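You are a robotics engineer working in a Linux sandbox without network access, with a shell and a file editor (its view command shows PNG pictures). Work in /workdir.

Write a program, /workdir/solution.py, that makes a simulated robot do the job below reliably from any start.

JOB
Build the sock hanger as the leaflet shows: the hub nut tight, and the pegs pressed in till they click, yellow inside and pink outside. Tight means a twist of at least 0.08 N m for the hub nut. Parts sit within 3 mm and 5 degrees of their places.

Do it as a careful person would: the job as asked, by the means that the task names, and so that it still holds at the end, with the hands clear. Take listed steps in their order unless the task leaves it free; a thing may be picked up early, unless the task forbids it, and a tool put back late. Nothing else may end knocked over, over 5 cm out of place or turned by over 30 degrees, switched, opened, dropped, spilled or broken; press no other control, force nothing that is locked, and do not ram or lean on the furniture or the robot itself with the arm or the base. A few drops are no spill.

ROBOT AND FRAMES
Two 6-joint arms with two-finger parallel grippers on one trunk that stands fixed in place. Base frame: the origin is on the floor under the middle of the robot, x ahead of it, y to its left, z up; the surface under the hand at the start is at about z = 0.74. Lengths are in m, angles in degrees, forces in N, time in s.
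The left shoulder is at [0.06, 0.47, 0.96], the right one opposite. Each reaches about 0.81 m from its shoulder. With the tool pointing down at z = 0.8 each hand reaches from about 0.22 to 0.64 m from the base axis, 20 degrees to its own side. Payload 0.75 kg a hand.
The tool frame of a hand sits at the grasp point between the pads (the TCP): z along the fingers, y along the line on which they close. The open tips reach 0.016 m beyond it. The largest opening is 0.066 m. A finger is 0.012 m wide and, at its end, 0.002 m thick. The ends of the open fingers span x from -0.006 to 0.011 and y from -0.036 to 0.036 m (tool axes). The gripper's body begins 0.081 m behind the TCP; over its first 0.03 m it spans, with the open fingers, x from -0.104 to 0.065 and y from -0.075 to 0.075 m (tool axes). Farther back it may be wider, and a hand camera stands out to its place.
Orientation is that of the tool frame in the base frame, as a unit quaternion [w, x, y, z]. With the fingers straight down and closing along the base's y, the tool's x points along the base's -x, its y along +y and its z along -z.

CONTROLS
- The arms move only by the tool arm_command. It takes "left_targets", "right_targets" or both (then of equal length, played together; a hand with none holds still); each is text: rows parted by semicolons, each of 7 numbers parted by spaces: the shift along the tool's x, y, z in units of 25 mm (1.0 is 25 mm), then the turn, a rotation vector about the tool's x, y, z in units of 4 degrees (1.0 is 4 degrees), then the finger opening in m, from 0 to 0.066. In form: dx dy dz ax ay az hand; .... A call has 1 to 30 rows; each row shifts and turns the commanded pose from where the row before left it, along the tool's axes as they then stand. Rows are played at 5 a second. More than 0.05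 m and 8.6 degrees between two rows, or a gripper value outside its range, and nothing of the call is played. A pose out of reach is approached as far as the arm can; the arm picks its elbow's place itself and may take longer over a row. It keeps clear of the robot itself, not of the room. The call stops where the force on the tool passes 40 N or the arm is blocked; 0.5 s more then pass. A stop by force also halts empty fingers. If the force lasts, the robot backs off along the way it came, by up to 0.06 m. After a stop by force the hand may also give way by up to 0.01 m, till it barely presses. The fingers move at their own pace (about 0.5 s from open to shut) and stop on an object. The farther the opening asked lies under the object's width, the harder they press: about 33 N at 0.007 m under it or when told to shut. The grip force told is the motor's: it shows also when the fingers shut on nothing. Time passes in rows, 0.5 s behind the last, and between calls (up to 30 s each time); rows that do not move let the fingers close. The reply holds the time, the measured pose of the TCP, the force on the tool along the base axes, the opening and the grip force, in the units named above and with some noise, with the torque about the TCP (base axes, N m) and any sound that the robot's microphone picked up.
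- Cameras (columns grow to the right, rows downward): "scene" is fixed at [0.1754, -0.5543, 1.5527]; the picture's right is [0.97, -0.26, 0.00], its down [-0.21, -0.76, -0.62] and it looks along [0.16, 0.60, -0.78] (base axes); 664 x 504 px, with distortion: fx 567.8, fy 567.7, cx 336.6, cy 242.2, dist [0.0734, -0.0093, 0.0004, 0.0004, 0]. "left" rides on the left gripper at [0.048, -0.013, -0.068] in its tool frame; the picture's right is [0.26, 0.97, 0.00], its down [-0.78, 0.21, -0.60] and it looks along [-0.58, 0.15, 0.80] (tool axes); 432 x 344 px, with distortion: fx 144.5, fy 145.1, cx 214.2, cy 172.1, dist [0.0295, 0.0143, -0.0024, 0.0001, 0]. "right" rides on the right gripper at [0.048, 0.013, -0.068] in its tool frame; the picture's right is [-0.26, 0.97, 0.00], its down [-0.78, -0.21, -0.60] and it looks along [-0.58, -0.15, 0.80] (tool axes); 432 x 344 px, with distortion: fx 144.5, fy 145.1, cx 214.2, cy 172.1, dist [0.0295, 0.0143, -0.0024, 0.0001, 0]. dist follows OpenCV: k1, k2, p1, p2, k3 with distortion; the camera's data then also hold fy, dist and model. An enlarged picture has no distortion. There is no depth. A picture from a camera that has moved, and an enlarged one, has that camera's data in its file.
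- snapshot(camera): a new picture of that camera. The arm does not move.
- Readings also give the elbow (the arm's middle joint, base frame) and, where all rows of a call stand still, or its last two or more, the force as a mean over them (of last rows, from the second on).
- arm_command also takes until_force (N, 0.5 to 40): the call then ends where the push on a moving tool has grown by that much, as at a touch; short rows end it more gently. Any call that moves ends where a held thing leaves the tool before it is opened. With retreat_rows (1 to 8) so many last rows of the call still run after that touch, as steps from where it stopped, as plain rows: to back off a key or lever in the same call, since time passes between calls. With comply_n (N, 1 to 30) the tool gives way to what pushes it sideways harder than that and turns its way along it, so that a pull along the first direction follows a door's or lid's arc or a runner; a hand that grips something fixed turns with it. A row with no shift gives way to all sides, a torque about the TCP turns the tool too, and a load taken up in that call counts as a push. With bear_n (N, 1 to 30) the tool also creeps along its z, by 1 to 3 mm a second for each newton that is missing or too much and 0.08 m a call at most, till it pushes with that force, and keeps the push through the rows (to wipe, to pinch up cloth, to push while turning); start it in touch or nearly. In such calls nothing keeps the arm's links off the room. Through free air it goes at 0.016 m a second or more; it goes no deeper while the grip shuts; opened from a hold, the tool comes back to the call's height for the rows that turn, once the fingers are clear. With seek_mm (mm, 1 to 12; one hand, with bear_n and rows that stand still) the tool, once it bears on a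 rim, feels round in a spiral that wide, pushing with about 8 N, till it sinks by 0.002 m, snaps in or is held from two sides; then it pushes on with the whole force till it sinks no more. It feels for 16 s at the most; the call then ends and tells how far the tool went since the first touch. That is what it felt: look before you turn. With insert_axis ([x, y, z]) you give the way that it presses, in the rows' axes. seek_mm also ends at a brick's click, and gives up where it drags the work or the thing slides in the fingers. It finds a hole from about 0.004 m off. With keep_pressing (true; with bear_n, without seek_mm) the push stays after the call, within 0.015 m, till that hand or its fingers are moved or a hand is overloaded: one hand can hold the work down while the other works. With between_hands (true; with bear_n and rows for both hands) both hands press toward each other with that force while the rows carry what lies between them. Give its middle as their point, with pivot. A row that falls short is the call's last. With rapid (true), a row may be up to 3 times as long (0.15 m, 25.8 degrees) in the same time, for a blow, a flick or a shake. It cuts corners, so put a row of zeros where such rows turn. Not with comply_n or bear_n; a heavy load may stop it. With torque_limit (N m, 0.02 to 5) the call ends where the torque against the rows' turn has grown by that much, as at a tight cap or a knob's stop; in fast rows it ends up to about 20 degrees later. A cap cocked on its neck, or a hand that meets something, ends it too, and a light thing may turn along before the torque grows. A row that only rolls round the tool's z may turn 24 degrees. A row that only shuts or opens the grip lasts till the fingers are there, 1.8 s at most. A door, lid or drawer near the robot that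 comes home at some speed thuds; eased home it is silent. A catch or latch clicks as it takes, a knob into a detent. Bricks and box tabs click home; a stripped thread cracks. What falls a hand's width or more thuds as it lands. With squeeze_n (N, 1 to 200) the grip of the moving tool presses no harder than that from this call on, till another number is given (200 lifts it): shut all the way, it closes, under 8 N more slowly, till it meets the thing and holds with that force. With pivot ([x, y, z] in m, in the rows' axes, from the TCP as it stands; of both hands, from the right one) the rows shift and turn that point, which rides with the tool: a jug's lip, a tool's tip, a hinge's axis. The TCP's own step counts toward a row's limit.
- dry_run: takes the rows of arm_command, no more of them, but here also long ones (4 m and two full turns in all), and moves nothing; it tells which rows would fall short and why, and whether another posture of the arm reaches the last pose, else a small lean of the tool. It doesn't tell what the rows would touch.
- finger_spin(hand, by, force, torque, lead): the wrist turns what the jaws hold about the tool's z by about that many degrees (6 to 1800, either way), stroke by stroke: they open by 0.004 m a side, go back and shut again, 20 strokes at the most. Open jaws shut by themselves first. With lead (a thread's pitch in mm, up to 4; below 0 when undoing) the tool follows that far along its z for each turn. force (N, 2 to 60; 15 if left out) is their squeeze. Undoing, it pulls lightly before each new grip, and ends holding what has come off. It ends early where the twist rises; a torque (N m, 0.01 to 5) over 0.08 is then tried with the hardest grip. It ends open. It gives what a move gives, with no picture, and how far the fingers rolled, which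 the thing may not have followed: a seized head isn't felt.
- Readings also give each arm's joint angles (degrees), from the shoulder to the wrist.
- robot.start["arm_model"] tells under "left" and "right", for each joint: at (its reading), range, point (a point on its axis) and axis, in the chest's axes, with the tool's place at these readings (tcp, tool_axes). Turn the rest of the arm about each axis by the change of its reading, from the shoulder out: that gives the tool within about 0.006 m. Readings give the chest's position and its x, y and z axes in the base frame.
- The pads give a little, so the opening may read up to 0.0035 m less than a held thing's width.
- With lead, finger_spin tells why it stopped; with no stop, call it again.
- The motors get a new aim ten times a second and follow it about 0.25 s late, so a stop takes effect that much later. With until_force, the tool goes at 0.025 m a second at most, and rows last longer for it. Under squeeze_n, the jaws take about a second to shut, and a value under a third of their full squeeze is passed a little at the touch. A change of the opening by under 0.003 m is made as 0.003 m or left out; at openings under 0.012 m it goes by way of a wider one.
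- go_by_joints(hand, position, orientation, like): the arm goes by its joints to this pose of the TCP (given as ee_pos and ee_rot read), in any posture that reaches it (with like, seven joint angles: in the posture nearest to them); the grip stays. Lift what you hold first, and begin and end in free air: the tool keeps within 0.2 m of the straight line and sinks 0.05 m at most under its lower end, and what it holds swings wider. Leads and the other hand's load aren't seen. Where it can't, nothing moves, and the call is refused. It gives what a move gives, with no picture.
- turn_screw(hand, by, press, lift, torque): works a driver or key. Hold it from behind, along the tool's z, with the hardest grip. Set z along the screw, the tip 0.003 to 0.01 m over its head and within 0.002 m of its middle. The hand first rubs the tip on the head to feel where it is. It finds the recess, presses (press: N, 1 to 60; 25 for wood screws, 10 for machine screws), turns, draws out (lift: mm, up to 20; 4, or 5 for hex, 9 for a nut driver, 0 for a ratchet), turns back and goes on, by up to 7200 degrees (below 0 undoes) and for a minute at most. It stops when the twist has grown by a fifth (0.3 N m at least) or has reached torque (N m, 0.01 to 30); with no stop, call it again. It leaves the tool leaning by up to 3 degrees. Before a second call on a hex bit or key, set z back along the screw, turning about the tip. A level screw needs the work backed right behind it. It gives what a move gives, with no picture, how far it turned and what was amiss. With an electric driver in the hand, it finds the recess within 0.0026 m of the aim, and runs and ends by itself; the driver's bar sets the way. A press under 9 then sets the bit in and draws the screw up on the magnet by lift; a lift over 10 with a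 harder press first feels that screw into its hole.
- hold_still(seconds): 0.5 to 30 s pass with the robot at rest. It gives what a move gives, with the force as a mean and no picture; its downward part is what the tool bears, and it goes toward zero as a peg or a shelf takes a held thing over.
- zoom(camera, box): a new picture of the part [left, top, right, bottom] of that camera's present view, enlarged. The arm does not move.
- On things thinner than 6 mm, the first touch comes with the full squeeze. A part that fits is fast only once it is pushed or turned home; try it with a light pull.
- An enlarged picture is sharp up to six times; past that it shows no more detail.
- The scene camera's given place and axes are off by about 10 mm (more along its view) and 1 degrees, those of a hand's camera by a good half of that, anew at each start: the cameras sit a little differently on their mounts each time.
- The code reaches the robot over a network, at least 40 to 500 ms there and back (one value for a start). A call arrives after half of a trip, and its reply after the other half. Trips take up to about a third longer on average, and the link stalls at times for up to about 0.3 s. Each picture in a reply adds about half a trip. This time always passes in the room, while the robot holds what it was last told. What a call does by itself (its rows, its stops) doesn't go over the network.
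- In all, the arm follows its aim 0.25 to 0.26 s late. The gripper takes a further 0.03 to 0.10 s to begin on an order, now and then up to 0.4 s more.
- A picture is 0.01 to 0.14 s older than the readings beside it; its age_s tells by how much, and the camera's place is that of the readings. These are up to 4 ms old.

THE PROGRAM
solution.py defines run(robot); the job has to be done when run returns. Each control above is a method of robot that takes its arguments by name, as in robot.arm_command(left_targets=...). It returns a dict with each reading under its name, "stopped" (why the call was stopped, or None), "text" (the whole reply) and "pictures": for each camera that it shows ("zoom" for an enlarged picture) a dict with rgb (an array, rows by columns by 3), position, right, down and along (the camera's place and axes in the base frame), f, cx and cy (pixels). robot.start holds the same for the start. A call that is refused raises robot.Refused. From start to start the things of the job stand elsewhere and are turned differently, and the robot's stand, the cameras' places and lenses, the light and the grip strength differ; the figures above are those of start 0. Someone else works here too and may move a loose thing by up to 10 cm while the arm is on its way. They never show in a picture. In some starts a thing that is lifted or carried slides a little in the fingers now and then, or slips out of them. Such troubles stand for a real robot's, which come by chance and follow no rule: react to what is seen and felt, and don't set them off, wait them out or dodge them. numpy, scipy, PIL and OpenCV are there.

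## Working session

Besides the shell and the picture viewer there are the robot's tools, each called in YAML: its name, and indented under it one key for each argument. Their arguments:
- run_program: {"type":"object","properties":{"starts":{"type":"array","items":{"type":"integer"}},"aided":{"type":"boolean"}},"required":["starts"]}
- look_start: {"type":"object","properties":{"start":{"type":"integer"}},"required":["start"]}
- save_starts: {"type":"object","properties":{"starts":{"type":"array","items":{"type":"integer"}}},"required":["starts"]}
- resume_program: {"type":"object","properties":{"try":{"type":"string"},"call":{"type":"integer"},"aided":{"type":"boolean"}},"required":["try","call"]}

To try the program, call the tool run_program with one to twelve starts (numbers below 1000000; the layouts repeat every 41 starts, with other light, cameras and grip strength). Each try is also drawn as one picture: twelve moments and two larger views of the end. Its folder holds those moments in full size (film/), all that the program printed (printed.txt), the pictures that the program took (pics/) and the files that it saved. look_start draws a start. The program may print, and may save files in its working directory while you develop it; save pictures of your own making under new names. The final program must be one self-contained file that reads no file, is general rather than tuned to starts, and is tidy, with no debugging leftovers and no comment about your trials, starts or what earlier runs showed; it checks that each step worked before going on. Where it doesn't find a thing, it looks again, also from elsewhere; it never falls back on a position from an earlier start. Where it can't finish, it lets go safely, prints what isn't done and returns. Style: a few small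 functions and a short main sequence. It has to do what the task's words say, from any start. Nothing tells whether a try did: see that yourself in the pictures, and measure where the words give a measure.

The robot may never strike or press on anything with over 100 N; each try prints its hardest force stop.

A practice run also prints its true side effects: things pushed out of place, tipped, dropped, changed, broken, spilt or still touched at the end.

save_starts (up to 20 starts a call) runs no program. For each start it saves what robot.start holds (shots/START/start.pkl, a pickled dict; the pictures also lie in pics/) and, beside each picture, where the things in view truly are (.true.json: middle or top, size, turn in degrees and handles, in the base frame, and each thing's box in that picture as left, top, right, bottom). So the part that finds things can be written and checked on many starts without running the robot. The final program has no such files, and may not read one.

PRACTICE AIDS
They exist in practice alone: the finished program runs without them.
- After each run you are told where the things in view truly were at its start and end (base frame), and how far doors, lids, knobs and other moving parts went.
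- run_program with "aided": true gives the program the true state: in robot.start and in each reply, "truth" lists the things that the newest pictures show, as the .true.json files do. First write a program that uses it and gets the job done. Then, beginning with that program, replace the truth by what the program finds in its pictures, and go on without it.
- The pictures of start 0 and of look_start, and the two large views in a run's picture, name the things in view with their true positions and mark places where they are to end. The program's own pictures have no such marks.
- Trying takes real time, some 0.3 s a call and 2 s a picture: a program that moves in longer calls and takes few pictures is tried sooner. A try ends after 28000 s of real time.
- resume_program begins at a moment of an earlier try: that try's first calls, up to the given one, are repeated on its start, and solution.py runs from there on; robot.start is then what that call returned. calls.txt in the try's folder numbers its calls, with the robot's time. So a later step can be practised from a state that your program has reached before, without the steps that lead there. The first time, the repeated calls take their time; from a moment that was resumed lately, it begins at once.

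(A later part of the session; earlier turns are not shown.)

```bash
cd /workdir && ls -la . src dev | head -150 && cat build.sh && wc -l src/*
```

```text
.:
total 60
drwxr-xr-x  8 agent agent  4096 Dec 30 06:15 .
drwxr-xr-x 22 root  root   4096 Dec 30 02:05 ..
-rwxr-xr-x  1 agent agent   191 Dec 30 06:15 build.sh
drwxr-xr-x  2 agent agent  4096 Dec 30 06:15 dev
drwxr-xr-x  2 agent agent  4096 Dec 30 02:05 pics
drwxr-xr-x 26 agent agent  4096 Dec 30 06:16 runs
drwxr-xr-x 42 agent agent  4096 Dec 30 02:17 shots
-rw-r--r--  1 agent agent 24446 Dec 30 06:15 solution.py
drwxr-xr-x  2 agent agent  4096 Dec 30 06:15 src
drwxr-xr-x  3 agent agent  4096 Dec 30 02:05 start0

dev:
total 66012
drwxr-xr-x 2 agent agent    4096 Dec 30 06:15 .
drwxr-xr-x 8 agent agent    4096 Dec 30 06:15 ..
-rw-r--r-- 1 agent agent 6669877 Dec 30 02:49 Varm.pkl
-rw-r--r-- 1 agent agent 6669877 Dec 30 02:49 Vhub.pkl
-rw-r--r-- 1 agent agent 8893589 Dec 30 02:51 Vpeg.pkl
-rw-r--r-- 1 agent agent 3626954 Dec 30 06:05 a.png
-rw-r--r-- 1 agent agent 2223443 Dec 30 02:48 arm1.pkl
-rw-r--r-- 1 agent agent 2223443 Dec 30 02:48 arm2.pkl
-rw-r--r-- 1 agent agent 2223443 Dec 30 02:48 arm3.pkl
-rw-r--r-- 1 agent agent 3122036 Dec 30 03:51 b.png
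-rw-r--r-- 1 agent agent    1088 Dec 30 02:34 c1.py
-rw-r--r-- 1 agent agent    1475 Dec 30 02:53 col.py
-rw-r--r-- 1 agent agent    1252 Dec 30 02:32 e1.py
-rw-r--r-- 1 agent agent    1056 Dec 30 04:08 e10.py
-rw-r--r-- 1 agent agent    1954 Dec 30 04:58 e11.py
-rw-r--r-- 1 agent agent    3131 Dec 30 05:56 e12.py
-rw-r--r-- 1 agent agent    2011 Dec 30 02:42 e2.py
-rw-r--r-- 1 agent agent    1909 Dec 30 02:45 e3.py
-rw-r--r-- 1 agent agent    1941 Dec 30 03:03 e4.py
-rw-r--r-- 1 agent agent    2786 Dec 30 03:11 e5.py
-rw-r--r-- 1 agent agent    1395 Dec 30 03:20 e6.py
-rw-r--r-- 1 agent agent    1344 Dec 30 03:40 e7.py
-rw-r--r-- 1 agent agent    1524 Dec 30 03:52 e8.py
-rw-r--r-- 1 agent agent    1115 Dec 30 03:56 e9.py
-rw-r--r-- 1 agent agent    1893 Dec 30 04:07 fd.py
-rw-r--r-- 1 agent agent 2223443 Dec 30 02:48 hub1.pkl
-rw-r--r-- 1 agent agent 2223443 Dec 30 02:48 hub2.pkl
-rw-r--r-- 1 agent agent 2223443 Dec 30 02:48 hub3.pkl
-rw-r--r-- 1 agent agent     738 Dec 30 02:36 j1.py
-rw-r--r-- 1 agent agent    1522 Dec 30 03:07 k1.py
-rw-r--r-- 1 agent agent     962 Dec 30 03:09 k2.py
-rw-r--r-- 1 agent agent  197871 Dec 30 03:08 k20.pkl
-rw-r--r-- 1 agent agent 3706720 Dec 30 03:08 k20.png
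-rw-r--r-- 1 agent agent  203616 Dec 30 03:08 k21.pkl
-rw-r--r-- 1 agent agent 3747261 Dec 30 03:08 k21.png
-rw-r--r-- 1 agent agent     615 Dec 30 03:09 k3.py
-rw-r--r-- 1 agent agent  198084 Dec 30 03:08 k4.pkl
-rw-r--r-- 1 agent agent 3760213 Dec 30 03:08 k4.png
-rw-r--r-- 1 agent agent    1021 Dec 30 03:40 k4.py
-rw-r--r-- 1 agent agent     836 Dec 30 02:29 lay.py
-rw-r--r-- 1 agent agent    1117 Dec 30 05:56 lay2.py
-rw-r--r-- 1 agent agent    4470 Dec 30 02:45 lib0.py
-rw-r--r-- 1 agent agent 2973332 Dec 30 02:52 m0.png
-rw-r--r-- 1 agent agent 2995730 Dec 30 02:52 m1.png
-rw-r--r-- 1 agent agent 2963423 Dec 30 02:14 m12.png
-rw-r--r-- 1 agent agent 1107974 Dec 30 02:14 m18.png
-rw-r--r-- 1 agent agent 3209429 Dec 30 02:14 m6.png
-rw-r--r-- 1 agent agent    1526 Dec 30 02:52 maps.py
-rw-r--r-- 1 agent agent     715 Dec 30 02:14 mont.py
-rw-r--r-- 1 agent agent     966 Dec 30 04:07 n1.py
-rw-r--r-- 1 agent agent     548 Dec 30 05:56 n2.py
-rw-r--r-- 1 agent agent    6189 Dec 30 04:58 rob.py
-rw-r--r-- 1 agent agent    2694 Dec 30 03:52 sk.py
-rw-r--r-- 1 agent agent     483 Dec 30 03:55 t.py
-rw-r--r-- 1 agent agent    8924 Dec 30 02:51 trk.py
-rw-r--r-- 1 agent agent     290 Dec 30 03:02 v.py
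-rw-r--r-- 1 agent agent     487 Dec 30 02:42 view.py
-rw-r--r-- 1 agent agent    7875 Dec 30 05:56 vis.py
-rw-r--r-- 1 agent agent    1048 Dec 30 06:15 x1.py

src:
total 40
drwxr-xr-x 2 agent agent 4096 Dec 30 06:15 .
drwxr-xr-x 8 agent agent 4096 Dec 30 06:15 ..
-rw-r--r-- 1 agent agent 7306 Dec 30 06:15 a_geometry.py
-rw-r--r-- 1 agent agent 8458 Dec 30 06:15 b_vision.py
-rw-r--r-- 1 agent agent 5501 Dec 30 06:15 c_hand.py
-rw-r--r-- 1 agent agent 2133 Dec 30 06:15 z_debug.py
#!/bin/sh
# usage: build.sh [experiment]   (no argument: the final program)
if [ -z "$1" ]; then cat src/[a-y]_*.py > solution.py; else cat src/[a-y]_*.py $1 src/z_debug.py > solution.py; fi
  180 src/a_geometry.py
  134 src/b_vision.py
  118 src/c_hand.py
   37 src/z_debug.py
  469 total
```

```bash
cd /workdir && cat src/a_geometry.py src/b_vision.py
```

```text
"""Builds the sock hanger: arms on the hub's pins, the nut on top, then the yellow and the pink pegs.

Lengths are in mm and angles in degrees; a pose is a 4x4 matrix. Parts are found by fitting their
edges in the hand cameras' pictures, and a held part is steered by what one picture shows of it
and of its seat.
"""
import cv2
import numpy as np
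from numpy.linalg import inv, norm
from scipy.spatial import ConvexHull
from scipy.spatial.transform import Rotation


class Trouble(Exception):
    """A step did not work out."""


# ---------------------------------------------------------------- poses

def rot(vector):
    return cv2.Rodrigues(np.radians(np.array(vector, float)))[0]


def pose(x=0., y=0., z=0., yaw=0., lean=(0, 0, 0)):
    T = np.eye(4)
    T[:3, :3] = rot(lean) @ rot([0, 0, yaw])
    T[:3, 3] = x, y, z
    return T


def frame(R, position):
    T = pose(*position)
    T[:3, :3] = Rotation.from_matrix(R).as_matrix()
    return T


def carried(T, points):
    return np.asarray(points) @ T[:3, :3].T + T[:3, 3]


def six(T):
    """Shift and rotation vector of a pose."""
    return np.r_[T[:3, 3], np.degrees(Rotation.from_matrix(T[:3, :3]).as_rotvec())]


def wrap(angle, span=360):
    return (angle + span / 2) % span - span / 2


def heading(v):
    return np.degrees(np.arctan2(v[1], v[0]))


def lean_of(T):
    axis = np.cross([0, 0, 1], T[:3, 2])
    return axis / max(norm(axis), 1e-9) * np.degrees(np.arctan2(norm(axis), T[2, 2]))


def yaw_of(T):
    return heading(rot(-lean_of(T)) @ T[:3, 0])


def level(T):
    return pose(*T[:3, 3], yaw_of(T))


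def raised(T, height):
    return pose(z=height) @ T


# ---------------------------------------------------------------- shapes

def ring(radius, z, x=0., y=0., n=24):
    a = np.arange(n) * 2 * np.pi / n
    return np.c_[x + radius * np.cos(a), y + radius * np.sin(a), np.full(n, z)]


def cylinder(radius, z0, z1, x=0., n=24):
    return np.vstack([ring(radius, z0, x, n=n), ring(radius, z1, x, n=n)])


def prism(corners, z0, z1):
    return np.array([(x, y, z) for x, y in corners for z in (z0, z1)], float)


def box(x0, x1, half, z0, z1):
    return prism([(x0, half), (x0, -half), (x1, half), (x1, -half)], z0, z1)


def rod(a, b, radius, z):
    section = ring(radius, 0, n=12)[:, [2, 0, 1]] @ rot([0, 0, heading(np.subtract(b, a))]).T
    return np.vstack([section + (*a, z), section + (*b, z)])


class Shape:
    """Convex solids and flat loops of one colour, with points spaced along their edges."""

    def __init__(self, colour, solids, loops=()):
        self.colour, self.solids = colour, [np.array(s, float) for s in solids]
        self.corners = np.vstack(self.solids)
        self.middle = (self.corners.min(0) + self.corners.max(0)) / 2
        self.radius = norm(self.corners - self.middle, axis=1).max()
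        self.planes, lines, up = [], [], np.array([0, 0, 1.])
        for k, solid in enumerate(self.solids):
            hull = ConvexHull(solid)
            self.planes.append(np.unique(hull.equations.round(5), axis=0))
            for i, (corners, neighbours) in enumerate(zip(hull.simplices, hull.neighbors)):
                for j, other in enumerate(neighbours):
                    n1, n2 = hull.equations[i, :3], hull.equations[other, :3]
                    if other > i and n1 @ n2 < .9999:
                        lines.append((*solid[np.delete(corners, j)], n1, n2, k))
        lines += [(a, b, up, up, -1) for loop in loops for a, b in zip(loop, np.roll(loop, 1, 0))]
        rows = []
        for a, b, n1, n2, k in lines:
            n = max(1, round(norm(b - a) / 1.5))
            rows += [[*(a + t * (b - a)), *(b - a) / norm(b - a), *n1, *n2, k] for t in (np.arange(n) + .5) / n]
        rows = np.array(rows)
        for k, planes in enumerate(self.planes):
            inside = (rows[:, :3] @ planes[:, :3].T + planes[:, 3]).max(1) < .05
            rows = rows[~inside | (rows[:, 12] == k) | (rows[:, 12] < 0)]
        self.points, self.tangents, self.n1, self.n2 = np.split(rows[:, :12], 4, 1)
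        self.crease = ((self.n1 * self.n2).sum(1) < .8) | (rows[:, 12] < 0)

    def hides(self, points, eye, margin):
        rays, hidden = eye - points, np.zeros(len(points), bool)
        near = norm(np.cross(rays, self.middle - points), axis=1) < (self.radius + 1) * norm(rays, axis=1)
        for planes in self.planes if near.any() else ():
            rate = rays[near] @ planes[:, :3].T
            t = (margin - points[near] @ planes[:, :3].T - planes[:, 3]) / np.where(abs(rate) < 1e-9, 1e-9, rate)
            hidden[near] |= np.where(rate < 0, t, 0).max(1).clip(0) < np.where(rate >= 0, t, 1).min(1).clip(None, 1)
        return hidden

    def visible(self, T, others):
        """The edge points that a camera sees; all poses are in the camera's frame."""
        eye = inv(T)[:3, 3]
        front1, front2 = (((eye - self.points) * n).sum(1) > 0 for n in (self.n1, self.n2))
        seen = np.flatnonzero((self.crease & (front1 | front2)) | (front1 != front2))
        seen = seen[~self.hides(self.points[seen], eye, -.15)]
        for shape, place in others:
            seen = seen[~shape.hides(carried(inv(place) @ T, self.points[seen]), inv(place)[:3, 3], .7)]
        return seen


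def fingers(gap, length):
    """Both fingers in the hand frame: origin between the tips, z toward the wrist, x toward the camera."""
    return Shape('dark', [[(x, side * (gap / 2 + y), z) for z in (.01, length) for x, y in (
        (5.1 + .275 * z, .128 * z), (5.1 + .192 * z, .433 * z), (-5.1 - .345 * z, .09 * z), (-5.1 - .345 * z, .433 * z))]
        for side in (1, -1)])


WEDGE = prism([(42.85, 0), (40.35, 12.65), (31.2, 3.25), (31.2, -3.25), (40.35, -12.65)], 3, 15.6)
HOOK = [(43, 0), (90, 0)]
SEATS = [pose(yaw=30 + 60 * k) @ pose(28) for k in range(6)]
HUB = Shape('white', [cylinder(43, 0, 3, n=48), cylinder(7.9, 3, 15.8), cylinder(5.9, 15.8, 29.3)]
            + [rod(a, b, 3.3, 3) for a, b in zip(HOOK, HOOK[1:])]
            + [carried(pose(yaw=60 * k), WEDGE) for k in range(6)]
            + [carried(seat, cylinder(3.5, 3, 13.9)) for seat in SEATS])
HOLES = {'yellow': pose(55, 0, 15.5), 'pink': pose(110, 0, 15.5)}
ARM = Shape('teal', [cylinder(8.4, 3.7, 15.5), cylinder(8.7, 0, 15.5, 55), cylinder(8.7, 0, 15.5, 110),
                     box(0, 19.5, 5.85, 3.7, 15.5), box(18.5, 110, 5.85, 0, 15.5)],
            [ring(3.8, 15.5), ring(4.7, 15.5, 55), ring(4.7, 15.5, 110)])
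NUT = Shape('white', [cylinder(37.6, 1.4, 4, n=48)], [ring(6.15, 19), ring(14.4, 19)])
PEG_SIDE = [(8.9, 4.8), (6.1, 32.5), (6.5, 48.5), (3.5, 62.4)]
PEGS = {colour: Shape(colour, [cylinder(9, 0, 4.8)] + [np.vstack([box(-x, x, 6, z, z) for x, z in PEG_SIDE[k:k + 2]])
                                                       for k in range(3)]) for colour in HOLES}
SLOTS = [pose(x, y) for x in (-50, 0, 50) for y in (-69, -23, 23, 69)]
BOARD_TOP = 17.6


class Part:
    """A shape within a model. give weighs how firmly each of its six freedoms is tied to its home."""

    def __init__(self, shape, home=np.eye(4), give=None, parent=None):
        self.shape, self.home, self.give, self.parent = shape, home, give, parent
        self.place, self.match = self.rest(), 0.

    def rest(self):
        return self.parent.place @ self.home if self.parent else self.home


# ---------------------------------------------------------------- pictures

class Picture:
    """A picture without distortion, with its colours sorted against that of the wooden table."""

    def __init__(self, data, eye, wood):
        self.eye, self.f, self.centre = eye, data['f'], np.array([data['cx'], data['cy']])
        self.image = cv2.GaussianBlur(data['rgb'].astype(np.float32), (0, 0), .7)
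        self.size = np.array(self.image.shape[1::-1])
        log = np.log(cv2.GaussianBlur(self.image, (0, 0), .8) + 8)
        a, b, bright = log[..., 1] - log[..., 0], log[..., 2] - log[..., 1], self.image.max(2)
        if wood is None:
            brown = (a > -.55) & (a < -.17) & (b > -.55) & (b < -.17) & (bright > 70)
            wood = (np.median(a[brown]), np.median(b[brown])) if brown.mean() > .02 else (-.3, -.36)
        self.wood, a, b = wood, a - wood[0], b - wood[1]
        teal = a > .47
        dark = (bright < 100) & ~teal & (a + b > .2) & (a > .05)
        self.masks = dict(teal=teal, dark=dark, white=(a + b > .3) & (a > .12) & ~teal & ~dark,
                          pink=(b - a > .3) & (a < .08), yellow=(b < -.25) & ~teal)

    def pixels(self, points):
        return self.centre + self.f * points[..., :2] / np.maximum(points[..., 2:], 1)

    def sample(self, image, points, outside=0.):
        """The image's values where these points of the base frame appear."""
        at = self.pixels(carried(inv(self.eye), points)).clip(-9, 9999).astype(np.float32)
        return cv2.remap(image.astype(np.float32), at[..., 0], at[..., 1], cv2.INTER_LINEAR, borderValue=outside)

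    def outline(self, placed, shrink=1):
        out = np.zeros(self.size[::-1] // shrink, np.uint8)
        for shape, T in placed:
            for solid in shape.solids:
                corners = ((self.pixels(carried(T, solid)) + .5) / shrink - .5).clip(-2000, 2000)
                cv2.fillConvexPoly(out, cv2.convexHull((corners * 8).astype(np.int32)), 1, shift=3)
        return out

    def edges(self, points, tangents, reach):
        """For each model point: its normal in the picture, the nearest edge along that, and the edge's weight."""
        at = self.pixels(points)
        along = self.pixels(points + .1 * tangents) - at
        along /= norm(along, axis=1)[:, None] + 1e-12
        normal = np.c_[-along[:, 1], along[:, 0]]
        steps, profile = np.arange(-reach - 2, reach + 2.1, .5), 0
        for side in (-1, 0, 1):
            grid = ((at + side * along)[:, None] + steps[:, None] * normal[:, None]).astype(np.float32)
            profile += cv2.remap(self.image, grid[..., 0], grid[..., 1], cv2.INTER_LINEAR,
                                 borderMode=cv2.BORDER_REPLICATE) / 3
        slope, steps = norm(profile[:, 2:] - profile[:, :-2], axis=2), steps[2:-2]
        before, peak, after = slope[:, :-2], slope[:, 1:-1], slope[:, 2:]
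        score = ((peak > before) & (peak >= after) & (peak > 4)) * np.sqrt(peak.clip(0, 60)) * np.exp(-.75 * (steps / reach) ** 2)
        best = np.arange(len(at)), score.argmax(1)
        before, peak, after, found = before[best], peak[best], after[best], score[best] > 0
        offset = steps[best[1]] + .25 * (before - after) / np.minimum(before - 2 * peak + after, -1e-6)
        return normal, (at * normal).sum(1) + np.where(found, offset, 0), found * peak.clip(0, 30) / 30

    def shows(self, points):
        at = self.pixels(points)
        return (at > 2).all(1) & (at < self.size - 3).all(1) & (points[:, 2] > 10)


def search(picture, parts, guesses, reach, blockers, shrink=3):
    """Slides the model's outline over the patches of its colours. Returns the poses, the best first."""
    colours = {part.shape.colour for part in parts}
    field = np.any([picture.masks[c] for c in colours | ({'pink', 'yellow'} if len(parts) > 1 else set())], 0) * 2. - 1
    if 'dark' not in colours:
        field[picture.masks['dark'] | (picture.outline(blockers) > 0)] = 0
    w, h = picture.size // shrink
    field = cv2.resize(field[:h * shrink, :w * shrink].astype(np.float32), (int(w), int(h)), interpolation=cv2.INTER_AREA)
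    centre, found = np.mean([carried(part.place, part.shape.middle) for part in parts], 0), []
    for T in guesses:
        T, scale = T.copy(), picture.f / max(carried(T, centre)[2], 20) / shrink
        for span in (int(reach * scale) + 1, max(2, int(reach * scale / 3))):
            body = picture.outline([(part.shape, T @ part.place) for part in parts], shrink).astype(np.float32)
            template = body - 2 * cv2.GaussianBlur(body, (0, 0), 3 * scale) * (1 - body)
            _, score, _, (u, v) = cv2.minMaxLoc(cv2.matchTemplate(np.pad(field, span), template, cv2.TM_CCORR))
            middle = carried(T, centre)
            ray = middle / middle[2] + np.array([u - span, v - span, 0]) * shrink / picture.f
            T[:3, 3] += ray * (middle @ T[:3, 2]) / (ray @ T[:3, 2]) - middle
        found.append((score / (norm(template) + 1), T))
    return [T for _, T in sorted(found, key=lambda entry: -entry[0])]


def track(picture, parts, T, blockers, give, rest):
    """Fits the model's edges to the picture's. Returns its pose, the share of edges that match, and the parts' places."""
    places, matches = [part.place for part in parts], [0.] * len(parts)
    ties = np.concatenate([np.zeros(6) + give] + [part.give or [1e6] * 6 for part in parts])
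    for turn, reach in enumerate((14, 10, 8, 6, 5, 3, 2, 2)):
        placed = [(part.shape, T @ place) for part, place in zip(parts, places)]
        if turn in (0, 2, 5):
            seen = [shape.visible(P, placed[:k] + placed[k + 1:] + blockers) for k, (shape, P) in enumerate(placed)]
        seen = [i[picture.shows(carried(P, shape.points[i]))] for i, (shape, P) in zip(seen, placed)]
        owner = np.repeat(np.arange(len(parts)), [len(i) for i in seen])
        if len(owner) < 20:
            return T, 0., places, matches
        own = [part.shape.points[i] for part, i in zip(parts, seen)]
        normal, target, strength = picture.edges(
            np.vstack([carried(P, points) for (_, P), points in zip(placed, own)]),
            np.vstack([shape.tangents[i] @ P[:3, :3].T for (shape, P), i in zip(placed, seen)]), reach)
        for step in range(4):
            model = np.vstack([carried(place, points) for place, points in zip(places, own)])
            X = carried(T, model)
            error = target - (picture.pixels(X) * normal).sum(1)
            weight = strength / (1 + (4 * error / reach) ** 2) ** (2 if step else 1)
            pull = picture.f / X[:, 2:] * np.c_[normal, -(normal * X[:, :2]).sum(1) / X[:, 2]] @ T[:3, :3]
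            J = np.zeros((len(X), len(ties)))
            J[:, :6] = np.c_[pull, np.radians(np.cross(model, pull))]
            strain = [six(inv(T) @ rest)] + [np.zeros(6)] * len(parts)
            for k, part in enumerate(parts):
                if part.give:
                    local = pull[owner == k] @ places[k][:3, :3]
                    J[owner == k, 6 * k + 6:6 * k + 12] = np.c_[local, np.radians(np.cross(own[k], local))]
                    strain[k + 1] = six(inv(places[k]) @ part.rest())
            damping = np.tile([1, 1, 1, .3, .3, .3], len(parts) + 1) * reach / 2
            change = np.linalg.solve(J.T @ (J * weight[:, None]) + np.diag(ties + damping),
                                     J.T @ (weight * error) + ties * np.concatenate(strain))
            T, *places = [P @ pose(*d[:3], lean=d[3:]) for P, d in zip([T] + places, change.reshape(-1, 6))]
    good = (abs(error) < 1) & (strength > 0)
    return T, good.mean(), places, [good[owner == k].sum() / max(20, len(i)) for k, i in enumerate(seen)]


def fit(picture, parts, guesses, blockers=(), reach=0, give=0, rest=None):
    """The model's pose in the base frame and how well it matches; loose parts get their new places."""
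    view = inv(picture.eye)
    blockers, starts = [(shape, view @ T) for shape, T in blockers], [view @ T for T in guesses]
    if reach:
        scaled = [frame(T[:3, :3], T[:3, 3] * scale) for T in starts for scale in (.92, 1, 1.08)]
        starts = search(picture, parts, scaled, reach, blockers)[:3]
    fits = [track(picture, parts, T, blockers, give, T if rest is None else view @ rest) for T in starts]
    T, match, places, matches = max(fits, key=lambda result: result[1])
    for part, place, part.match in zip(parts, places, matches):
        part.place = place
    return picture.eye @ T, match
```

```bash
cd /workdir && cat src/c_hand.py src/z_debug.py dev/x1.py dev/t.py
```

```text
# ---------------------------------------------------------------- hands

TIP = pose(3.6, 0, 16, lean=(180, 0, 0))
WRIST = np.array([-3.6, 0, 216])
TABLE = 740.


class Hand:
    """One arm. Its poses are those of the hand frame, corrected for the tilt that its readings miss."""
    reply = None

    def __init__(self, robot, side):
        self.robot, self.side, self.sign = robot, side, 1 if side == 'left' else -1
        self.shoulder = np.array([60., 470 * self.sign, 960])
        self.gap, self.tilt, self.table, self.wood, self.held = 66, np.eye(3), TABLE, None, None
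        data = robot.start['pictures'][side]
        self.f, self.centre = data['f'], np.array([data['cx'], data['cy']])
        self.size = np.array(data['rgb'].shape[1::-1])
        Hand.reply = robot.start
        self.camera = inv(self.at()) @ frame(np.c_[data['right'], data['down'], data['along']],
                                             1000 * np.array(data['position']))

    def read(self, name):
        return np.array(Hand.reply[f'{self.side}_{name}'])

    def width(self):
        return 1000 * float(self.read('finger_gap'))

    def bearing(self, T):
        return heading(T[:3, 3] - self.shoulder)

    def skew(self, T):
        Z = rot([0, 0, self.bearing(T)])
        return Z @ self.tilt @ Z.T

    def at(self):
        T = frame(Rotation.from_quat(np.roll(self.read('ee_rot'), -1)).as_matrix(), 1000 * self.read('ee_pos'))
        return frame(self.skew(T) @ T[:3, :3], T[:3, 3]) @ TIP

    def straighten(self, T):
        """Learns the hand's tilt from a thing that lies flat on the table, and returns that thing's pose anew."""
        before = self.at()
        Z = rot([0, 0, self.bearing(before)])
        self.tilt = Z.T @ rot(-lean_of(T)) @ Z @ self.tilt
        return level(self.at() @ inv(before) @ T)

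    def rows(self, goals, step):
        """Steps in the tool's own axes that lead through the goals; the wrist rolls the way that avoids its stop."""
        poses = [self.at()]
        for goal in goals:
            start = poses[-1]
            ends = [np.clip(wrap(yaw_of(T) - self.bearing(T) - 180), -174, 174) + self.bearing(T) for T in (start, goal)]
            turn, tip = ends[1] - ends[0], lean_of(goal) - lean_of(start)
            n = int(np.ceil(max(1, norm((goal - start)[:3, 3]) / step, (abs(turn) + norm(tip)) / 8)))
            poses += [pose(*(start + t * (goal - start))[:3, 3], yaw_of(start) + t * turn, lean_of(start) + t * tip)
                      for t in np.arange(1, n + 1) / n]
        tools = [frame(self.skew(T).T @ T[:3, :3], T[:3, 3]) for T in (H @ inv(TIP) for H in poses)]
        return [six(inv(a) @ b) for a, b in zip(tools, tools[1:])]

    def targets(self, rows):
        return {f'{self.side}_targets': ';'.join(
            ' '.join(f'{v:.4f}' for v in (*row[:3] / 25, *row[3:] / 4, self.gap / 1000)) for row in rows)}

    def play(self, rows, **options):
        """False if the call was stopped."""
        for i in range(0, len(rows), 30):
            Hand.reply = self.robot.arm_command(**self.targets(rows[i:i + 30]), **options)
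            if Hand.reply['stopped']:
                return False
        return True

    def move(self, *goals, step=35):
        return self.play(self.rows(goals, step))

    def grip(self, gap):
        self.gap = gap
        self.play([np.zeros(6)] * 2)

    def land(self, goal, tries=1, rise=16):
        """Comes down on the goal, always from the same side, so that the joints' friction acts alike each time."""
        aside, aim = pose(*rot([0, 0, self.bearing(goal)]) @ [3, 7, rise + 2]), goal
        for attempt in range(tries):
            self.move(aside @ aim, raised(aim, rise), aim, step=4)
            miss = (self.at() - goal)[:3, 3]
            if norm(miss * [1, 1, .5]) < .8:
                break
            aim = pose(*.35 * miss) @ goal if attempt else goal

    def look(self, points=None):
        """A picture enlarged to these points, or the whole view."""
        corners = np.r_[0, 0, self.size]
        if points is not None:
            X = carried(inv(self.at() @ self.camera), points)
            at = (self.centre + self.f * X[:, :2] / X[:, 2:].clip(10)).clip(0, self.size)
            half = self.size * np.clip((np.ptp(at, axis=0) / self.size).max(), .17, 1) / 2
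            middle = ((at.min(0) + at.max(0)) / 2).clip(half, self.size - half)
            corners = np.r_[middle - half, middle + half]
        reply = self.robot.zoom(camera=self.side, box=[int(round(v)) for v in corners])
        Hand.reply = {**Hand.reply, **reply}
        picture = Picture(reply['pictures']['zoom'], self.at() @ self.camera, self.wood)
        self.wood = picture.wood
        return picture

    def blockers(self):
        held = [(self.held.shape, self.at() @ self.held.place)] if self.held else []
        return [(fingers(self.width(), 70), self.at())] + held

    def find_fingers(self):
        """Measures where the camera really sits, from the outline of the fingers."""
        self.grip(62)
        picture = self.look(carried(self.at(), box(-20, 20, 50, -10, 20)))
        picture.image = picture.image.max(2, keepdims=True).repeat(3, 2).clip(75, 135) * 2
        T, match = fit(picture, [Part(fingers(self.width(), 30))], [self.at()], reach=22, give=[0, 0, 0, 300, 300, 300])
        if match < .4 or norm((T - self.at())[:3, 3]) > 25:
            raise Trouble(f'the {self.side} camera does not show its fingers')
        self.camera = inv(T) @ picture.eye




# ================================================================ development only
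import pickle, time
np.set_printoptions(precision=1, suppress=True, linewidth=220)
FILM = []
def draw(picture, items, tag=''):
    im = picture.rgb.copy(); view = inv(picture.eye); items = [(m, view @ T, c) for m, T, c in items]
    for k, (m, T, c) in enumerate(items):
        X = carried(T, m.points[m.visible(T, [(a, b) for j, (a, b, _) in enumerate(items) if j != k])])
        for u in picture.pixels(X[X[:, 2] > 10]): cv2.circle(im, tuple(int(round(a * 16)) for a in u.clip(-2e3, 2e3)), 10, c, -1, cv2.LINE_AA, 4)
    im = cv2.resize(im, (432, 344)); cv2.putText(im, '%d %s' % (len(FILM), tag), (3, 14), 0, .5, (0, 0, 255), 1); FILM.append(im)
def savefilm():
    for k in range(0, len(FILM), 20):
        o = FILM[k:k + 20]; o += [o[0] * 0] * (-len(o) % 4); cv2.imwrite('f%02d.jpg' % (k // 20), np.vstack([np.hstack(o[i:i + 4]) for i in range(0, len(o), 4)])[:, :, ::-1])
_pinit = Picture.__init__
def _p(self, data, eye, wood): _pinit(self, data, eye, wood); self.rgb = data['rgb']; self.data = data
Picture.__init__ = _p
_fit = fit
def fit(picture, parts, guesses, blockers=(), **kw):
    T, q = _fit(picture, parts, guesses, blockers, **kw)
    draw(picture, [(p.shape, T @ p.place, (255, 0, 0)) for p in parts] + [(m, P, (0, 0, 255)) for m, P in blockers], 'q%.2f t%.0f' % (q, Hand.reply['clock']))
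    return T, q
_play = Hand.play
def _pl(self, rows, **kw):
    ok = _play(self, rows, **kw)
    extra = [l for l in Hand.reply['text'].split('\n') if not l.startswith(('left_', 'right_', 'clock', 'chest', 'left joints', 'right joints', 'truth', 'stops so'))]
    if extra: print('   >>', Hand.reply['clock'], extra)
    return ok
Hand.play = _pl
def state(h, tag=''):
    print(tag, 't', Hand.reply['clock'], 'at', h.at()[:3, 3], 'yaw %.1f' % yaw_of(h.at()), lean_of(h.at())[:2], 'F', h.read('contact_force'), 'M', h.read('ft_torque') * 100, 'gap %.1f' % h.width())
_run = run
def run(robot):
    t = time.process_time()
    try: _run(robot)
    finally: savefilm(); print('cpu %.0f' % (time.process_time() - t), 'frames', len(FILM))
def run(robot):
    L,R=Hand(robot,'left'),Hand(robot,'right');out=[]
    for h in (L,R): h.move(pose(300,450*h.sign,1000,180))
    for h in (L,R):
        for x,lean in((310,0),(360,17),(410,34)):
            h.move(pose(x,200*h.sign,1040,180-15*h.sign,(0,-lean,0)))
            if lean==0: c=h.camera.copy();h.find_fingers();print(six(inv(c)@h.camera));h.grip(66)
            p=h.look();out.append((h.side,p.data,p.eye,h.at(),h.wood,Hand.reply.get('truth')));draw(p,[])
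        h.move(pose(300,450*h.sign,1000,180))
    pickle.dump(out,open('survey.pkl','wb'))
    for z in (743,800,900,1000):
      for lean in (0,30,50):
        lo,hi=400,820
        for i in range(7):
            r=(lo+hi)/2;t=robot.dry_run(**L.targets([sum(L.rows([pose(60+r,470,z,180,(0,-lean,0))],1e9),0*np.zeros(6)) if 0 else six(inv(L.at()@inv(TIP))@pose(60+r,470,z,180,(0,-lean,0))@inv(TIP))]))['text']
            if 'every row is in reach' in t: lo=r
            else: hi=r;why=t
        W=carried(pose(lo,0,z-960,180,(0,-lean,0)),WRIST);print(z,lean,lo,W,why[:150])
import cv2,numpy as np,sys,glob,os
run=sorted(glob.glob('runs/*'+sys.argv[1]))[-1] if not os.path.isdir(sys.argv[1]) else sys.argv[1]
def t(k): a=cv2.imread(f'{run}/f{k//20:02d}.jpg');k%=20;return a[344*(k//4):344*(k//4+1),432*(k%4):432*(k%4+1)]
ks=[]
for a in sys.argv[2:]: ks+=list(range(int(a.split('-')[0]),int(a.split('-')[-1])+1))
o=[t(k) for k in ks];n=min(4,len(o));o+=[o[0]*0]*(-len(o)%n)
cv2.imwrite('dev/a.png',np.vstack([np.hstack(o[i:i+n]) for i in range(0,len(o),n)]))
```

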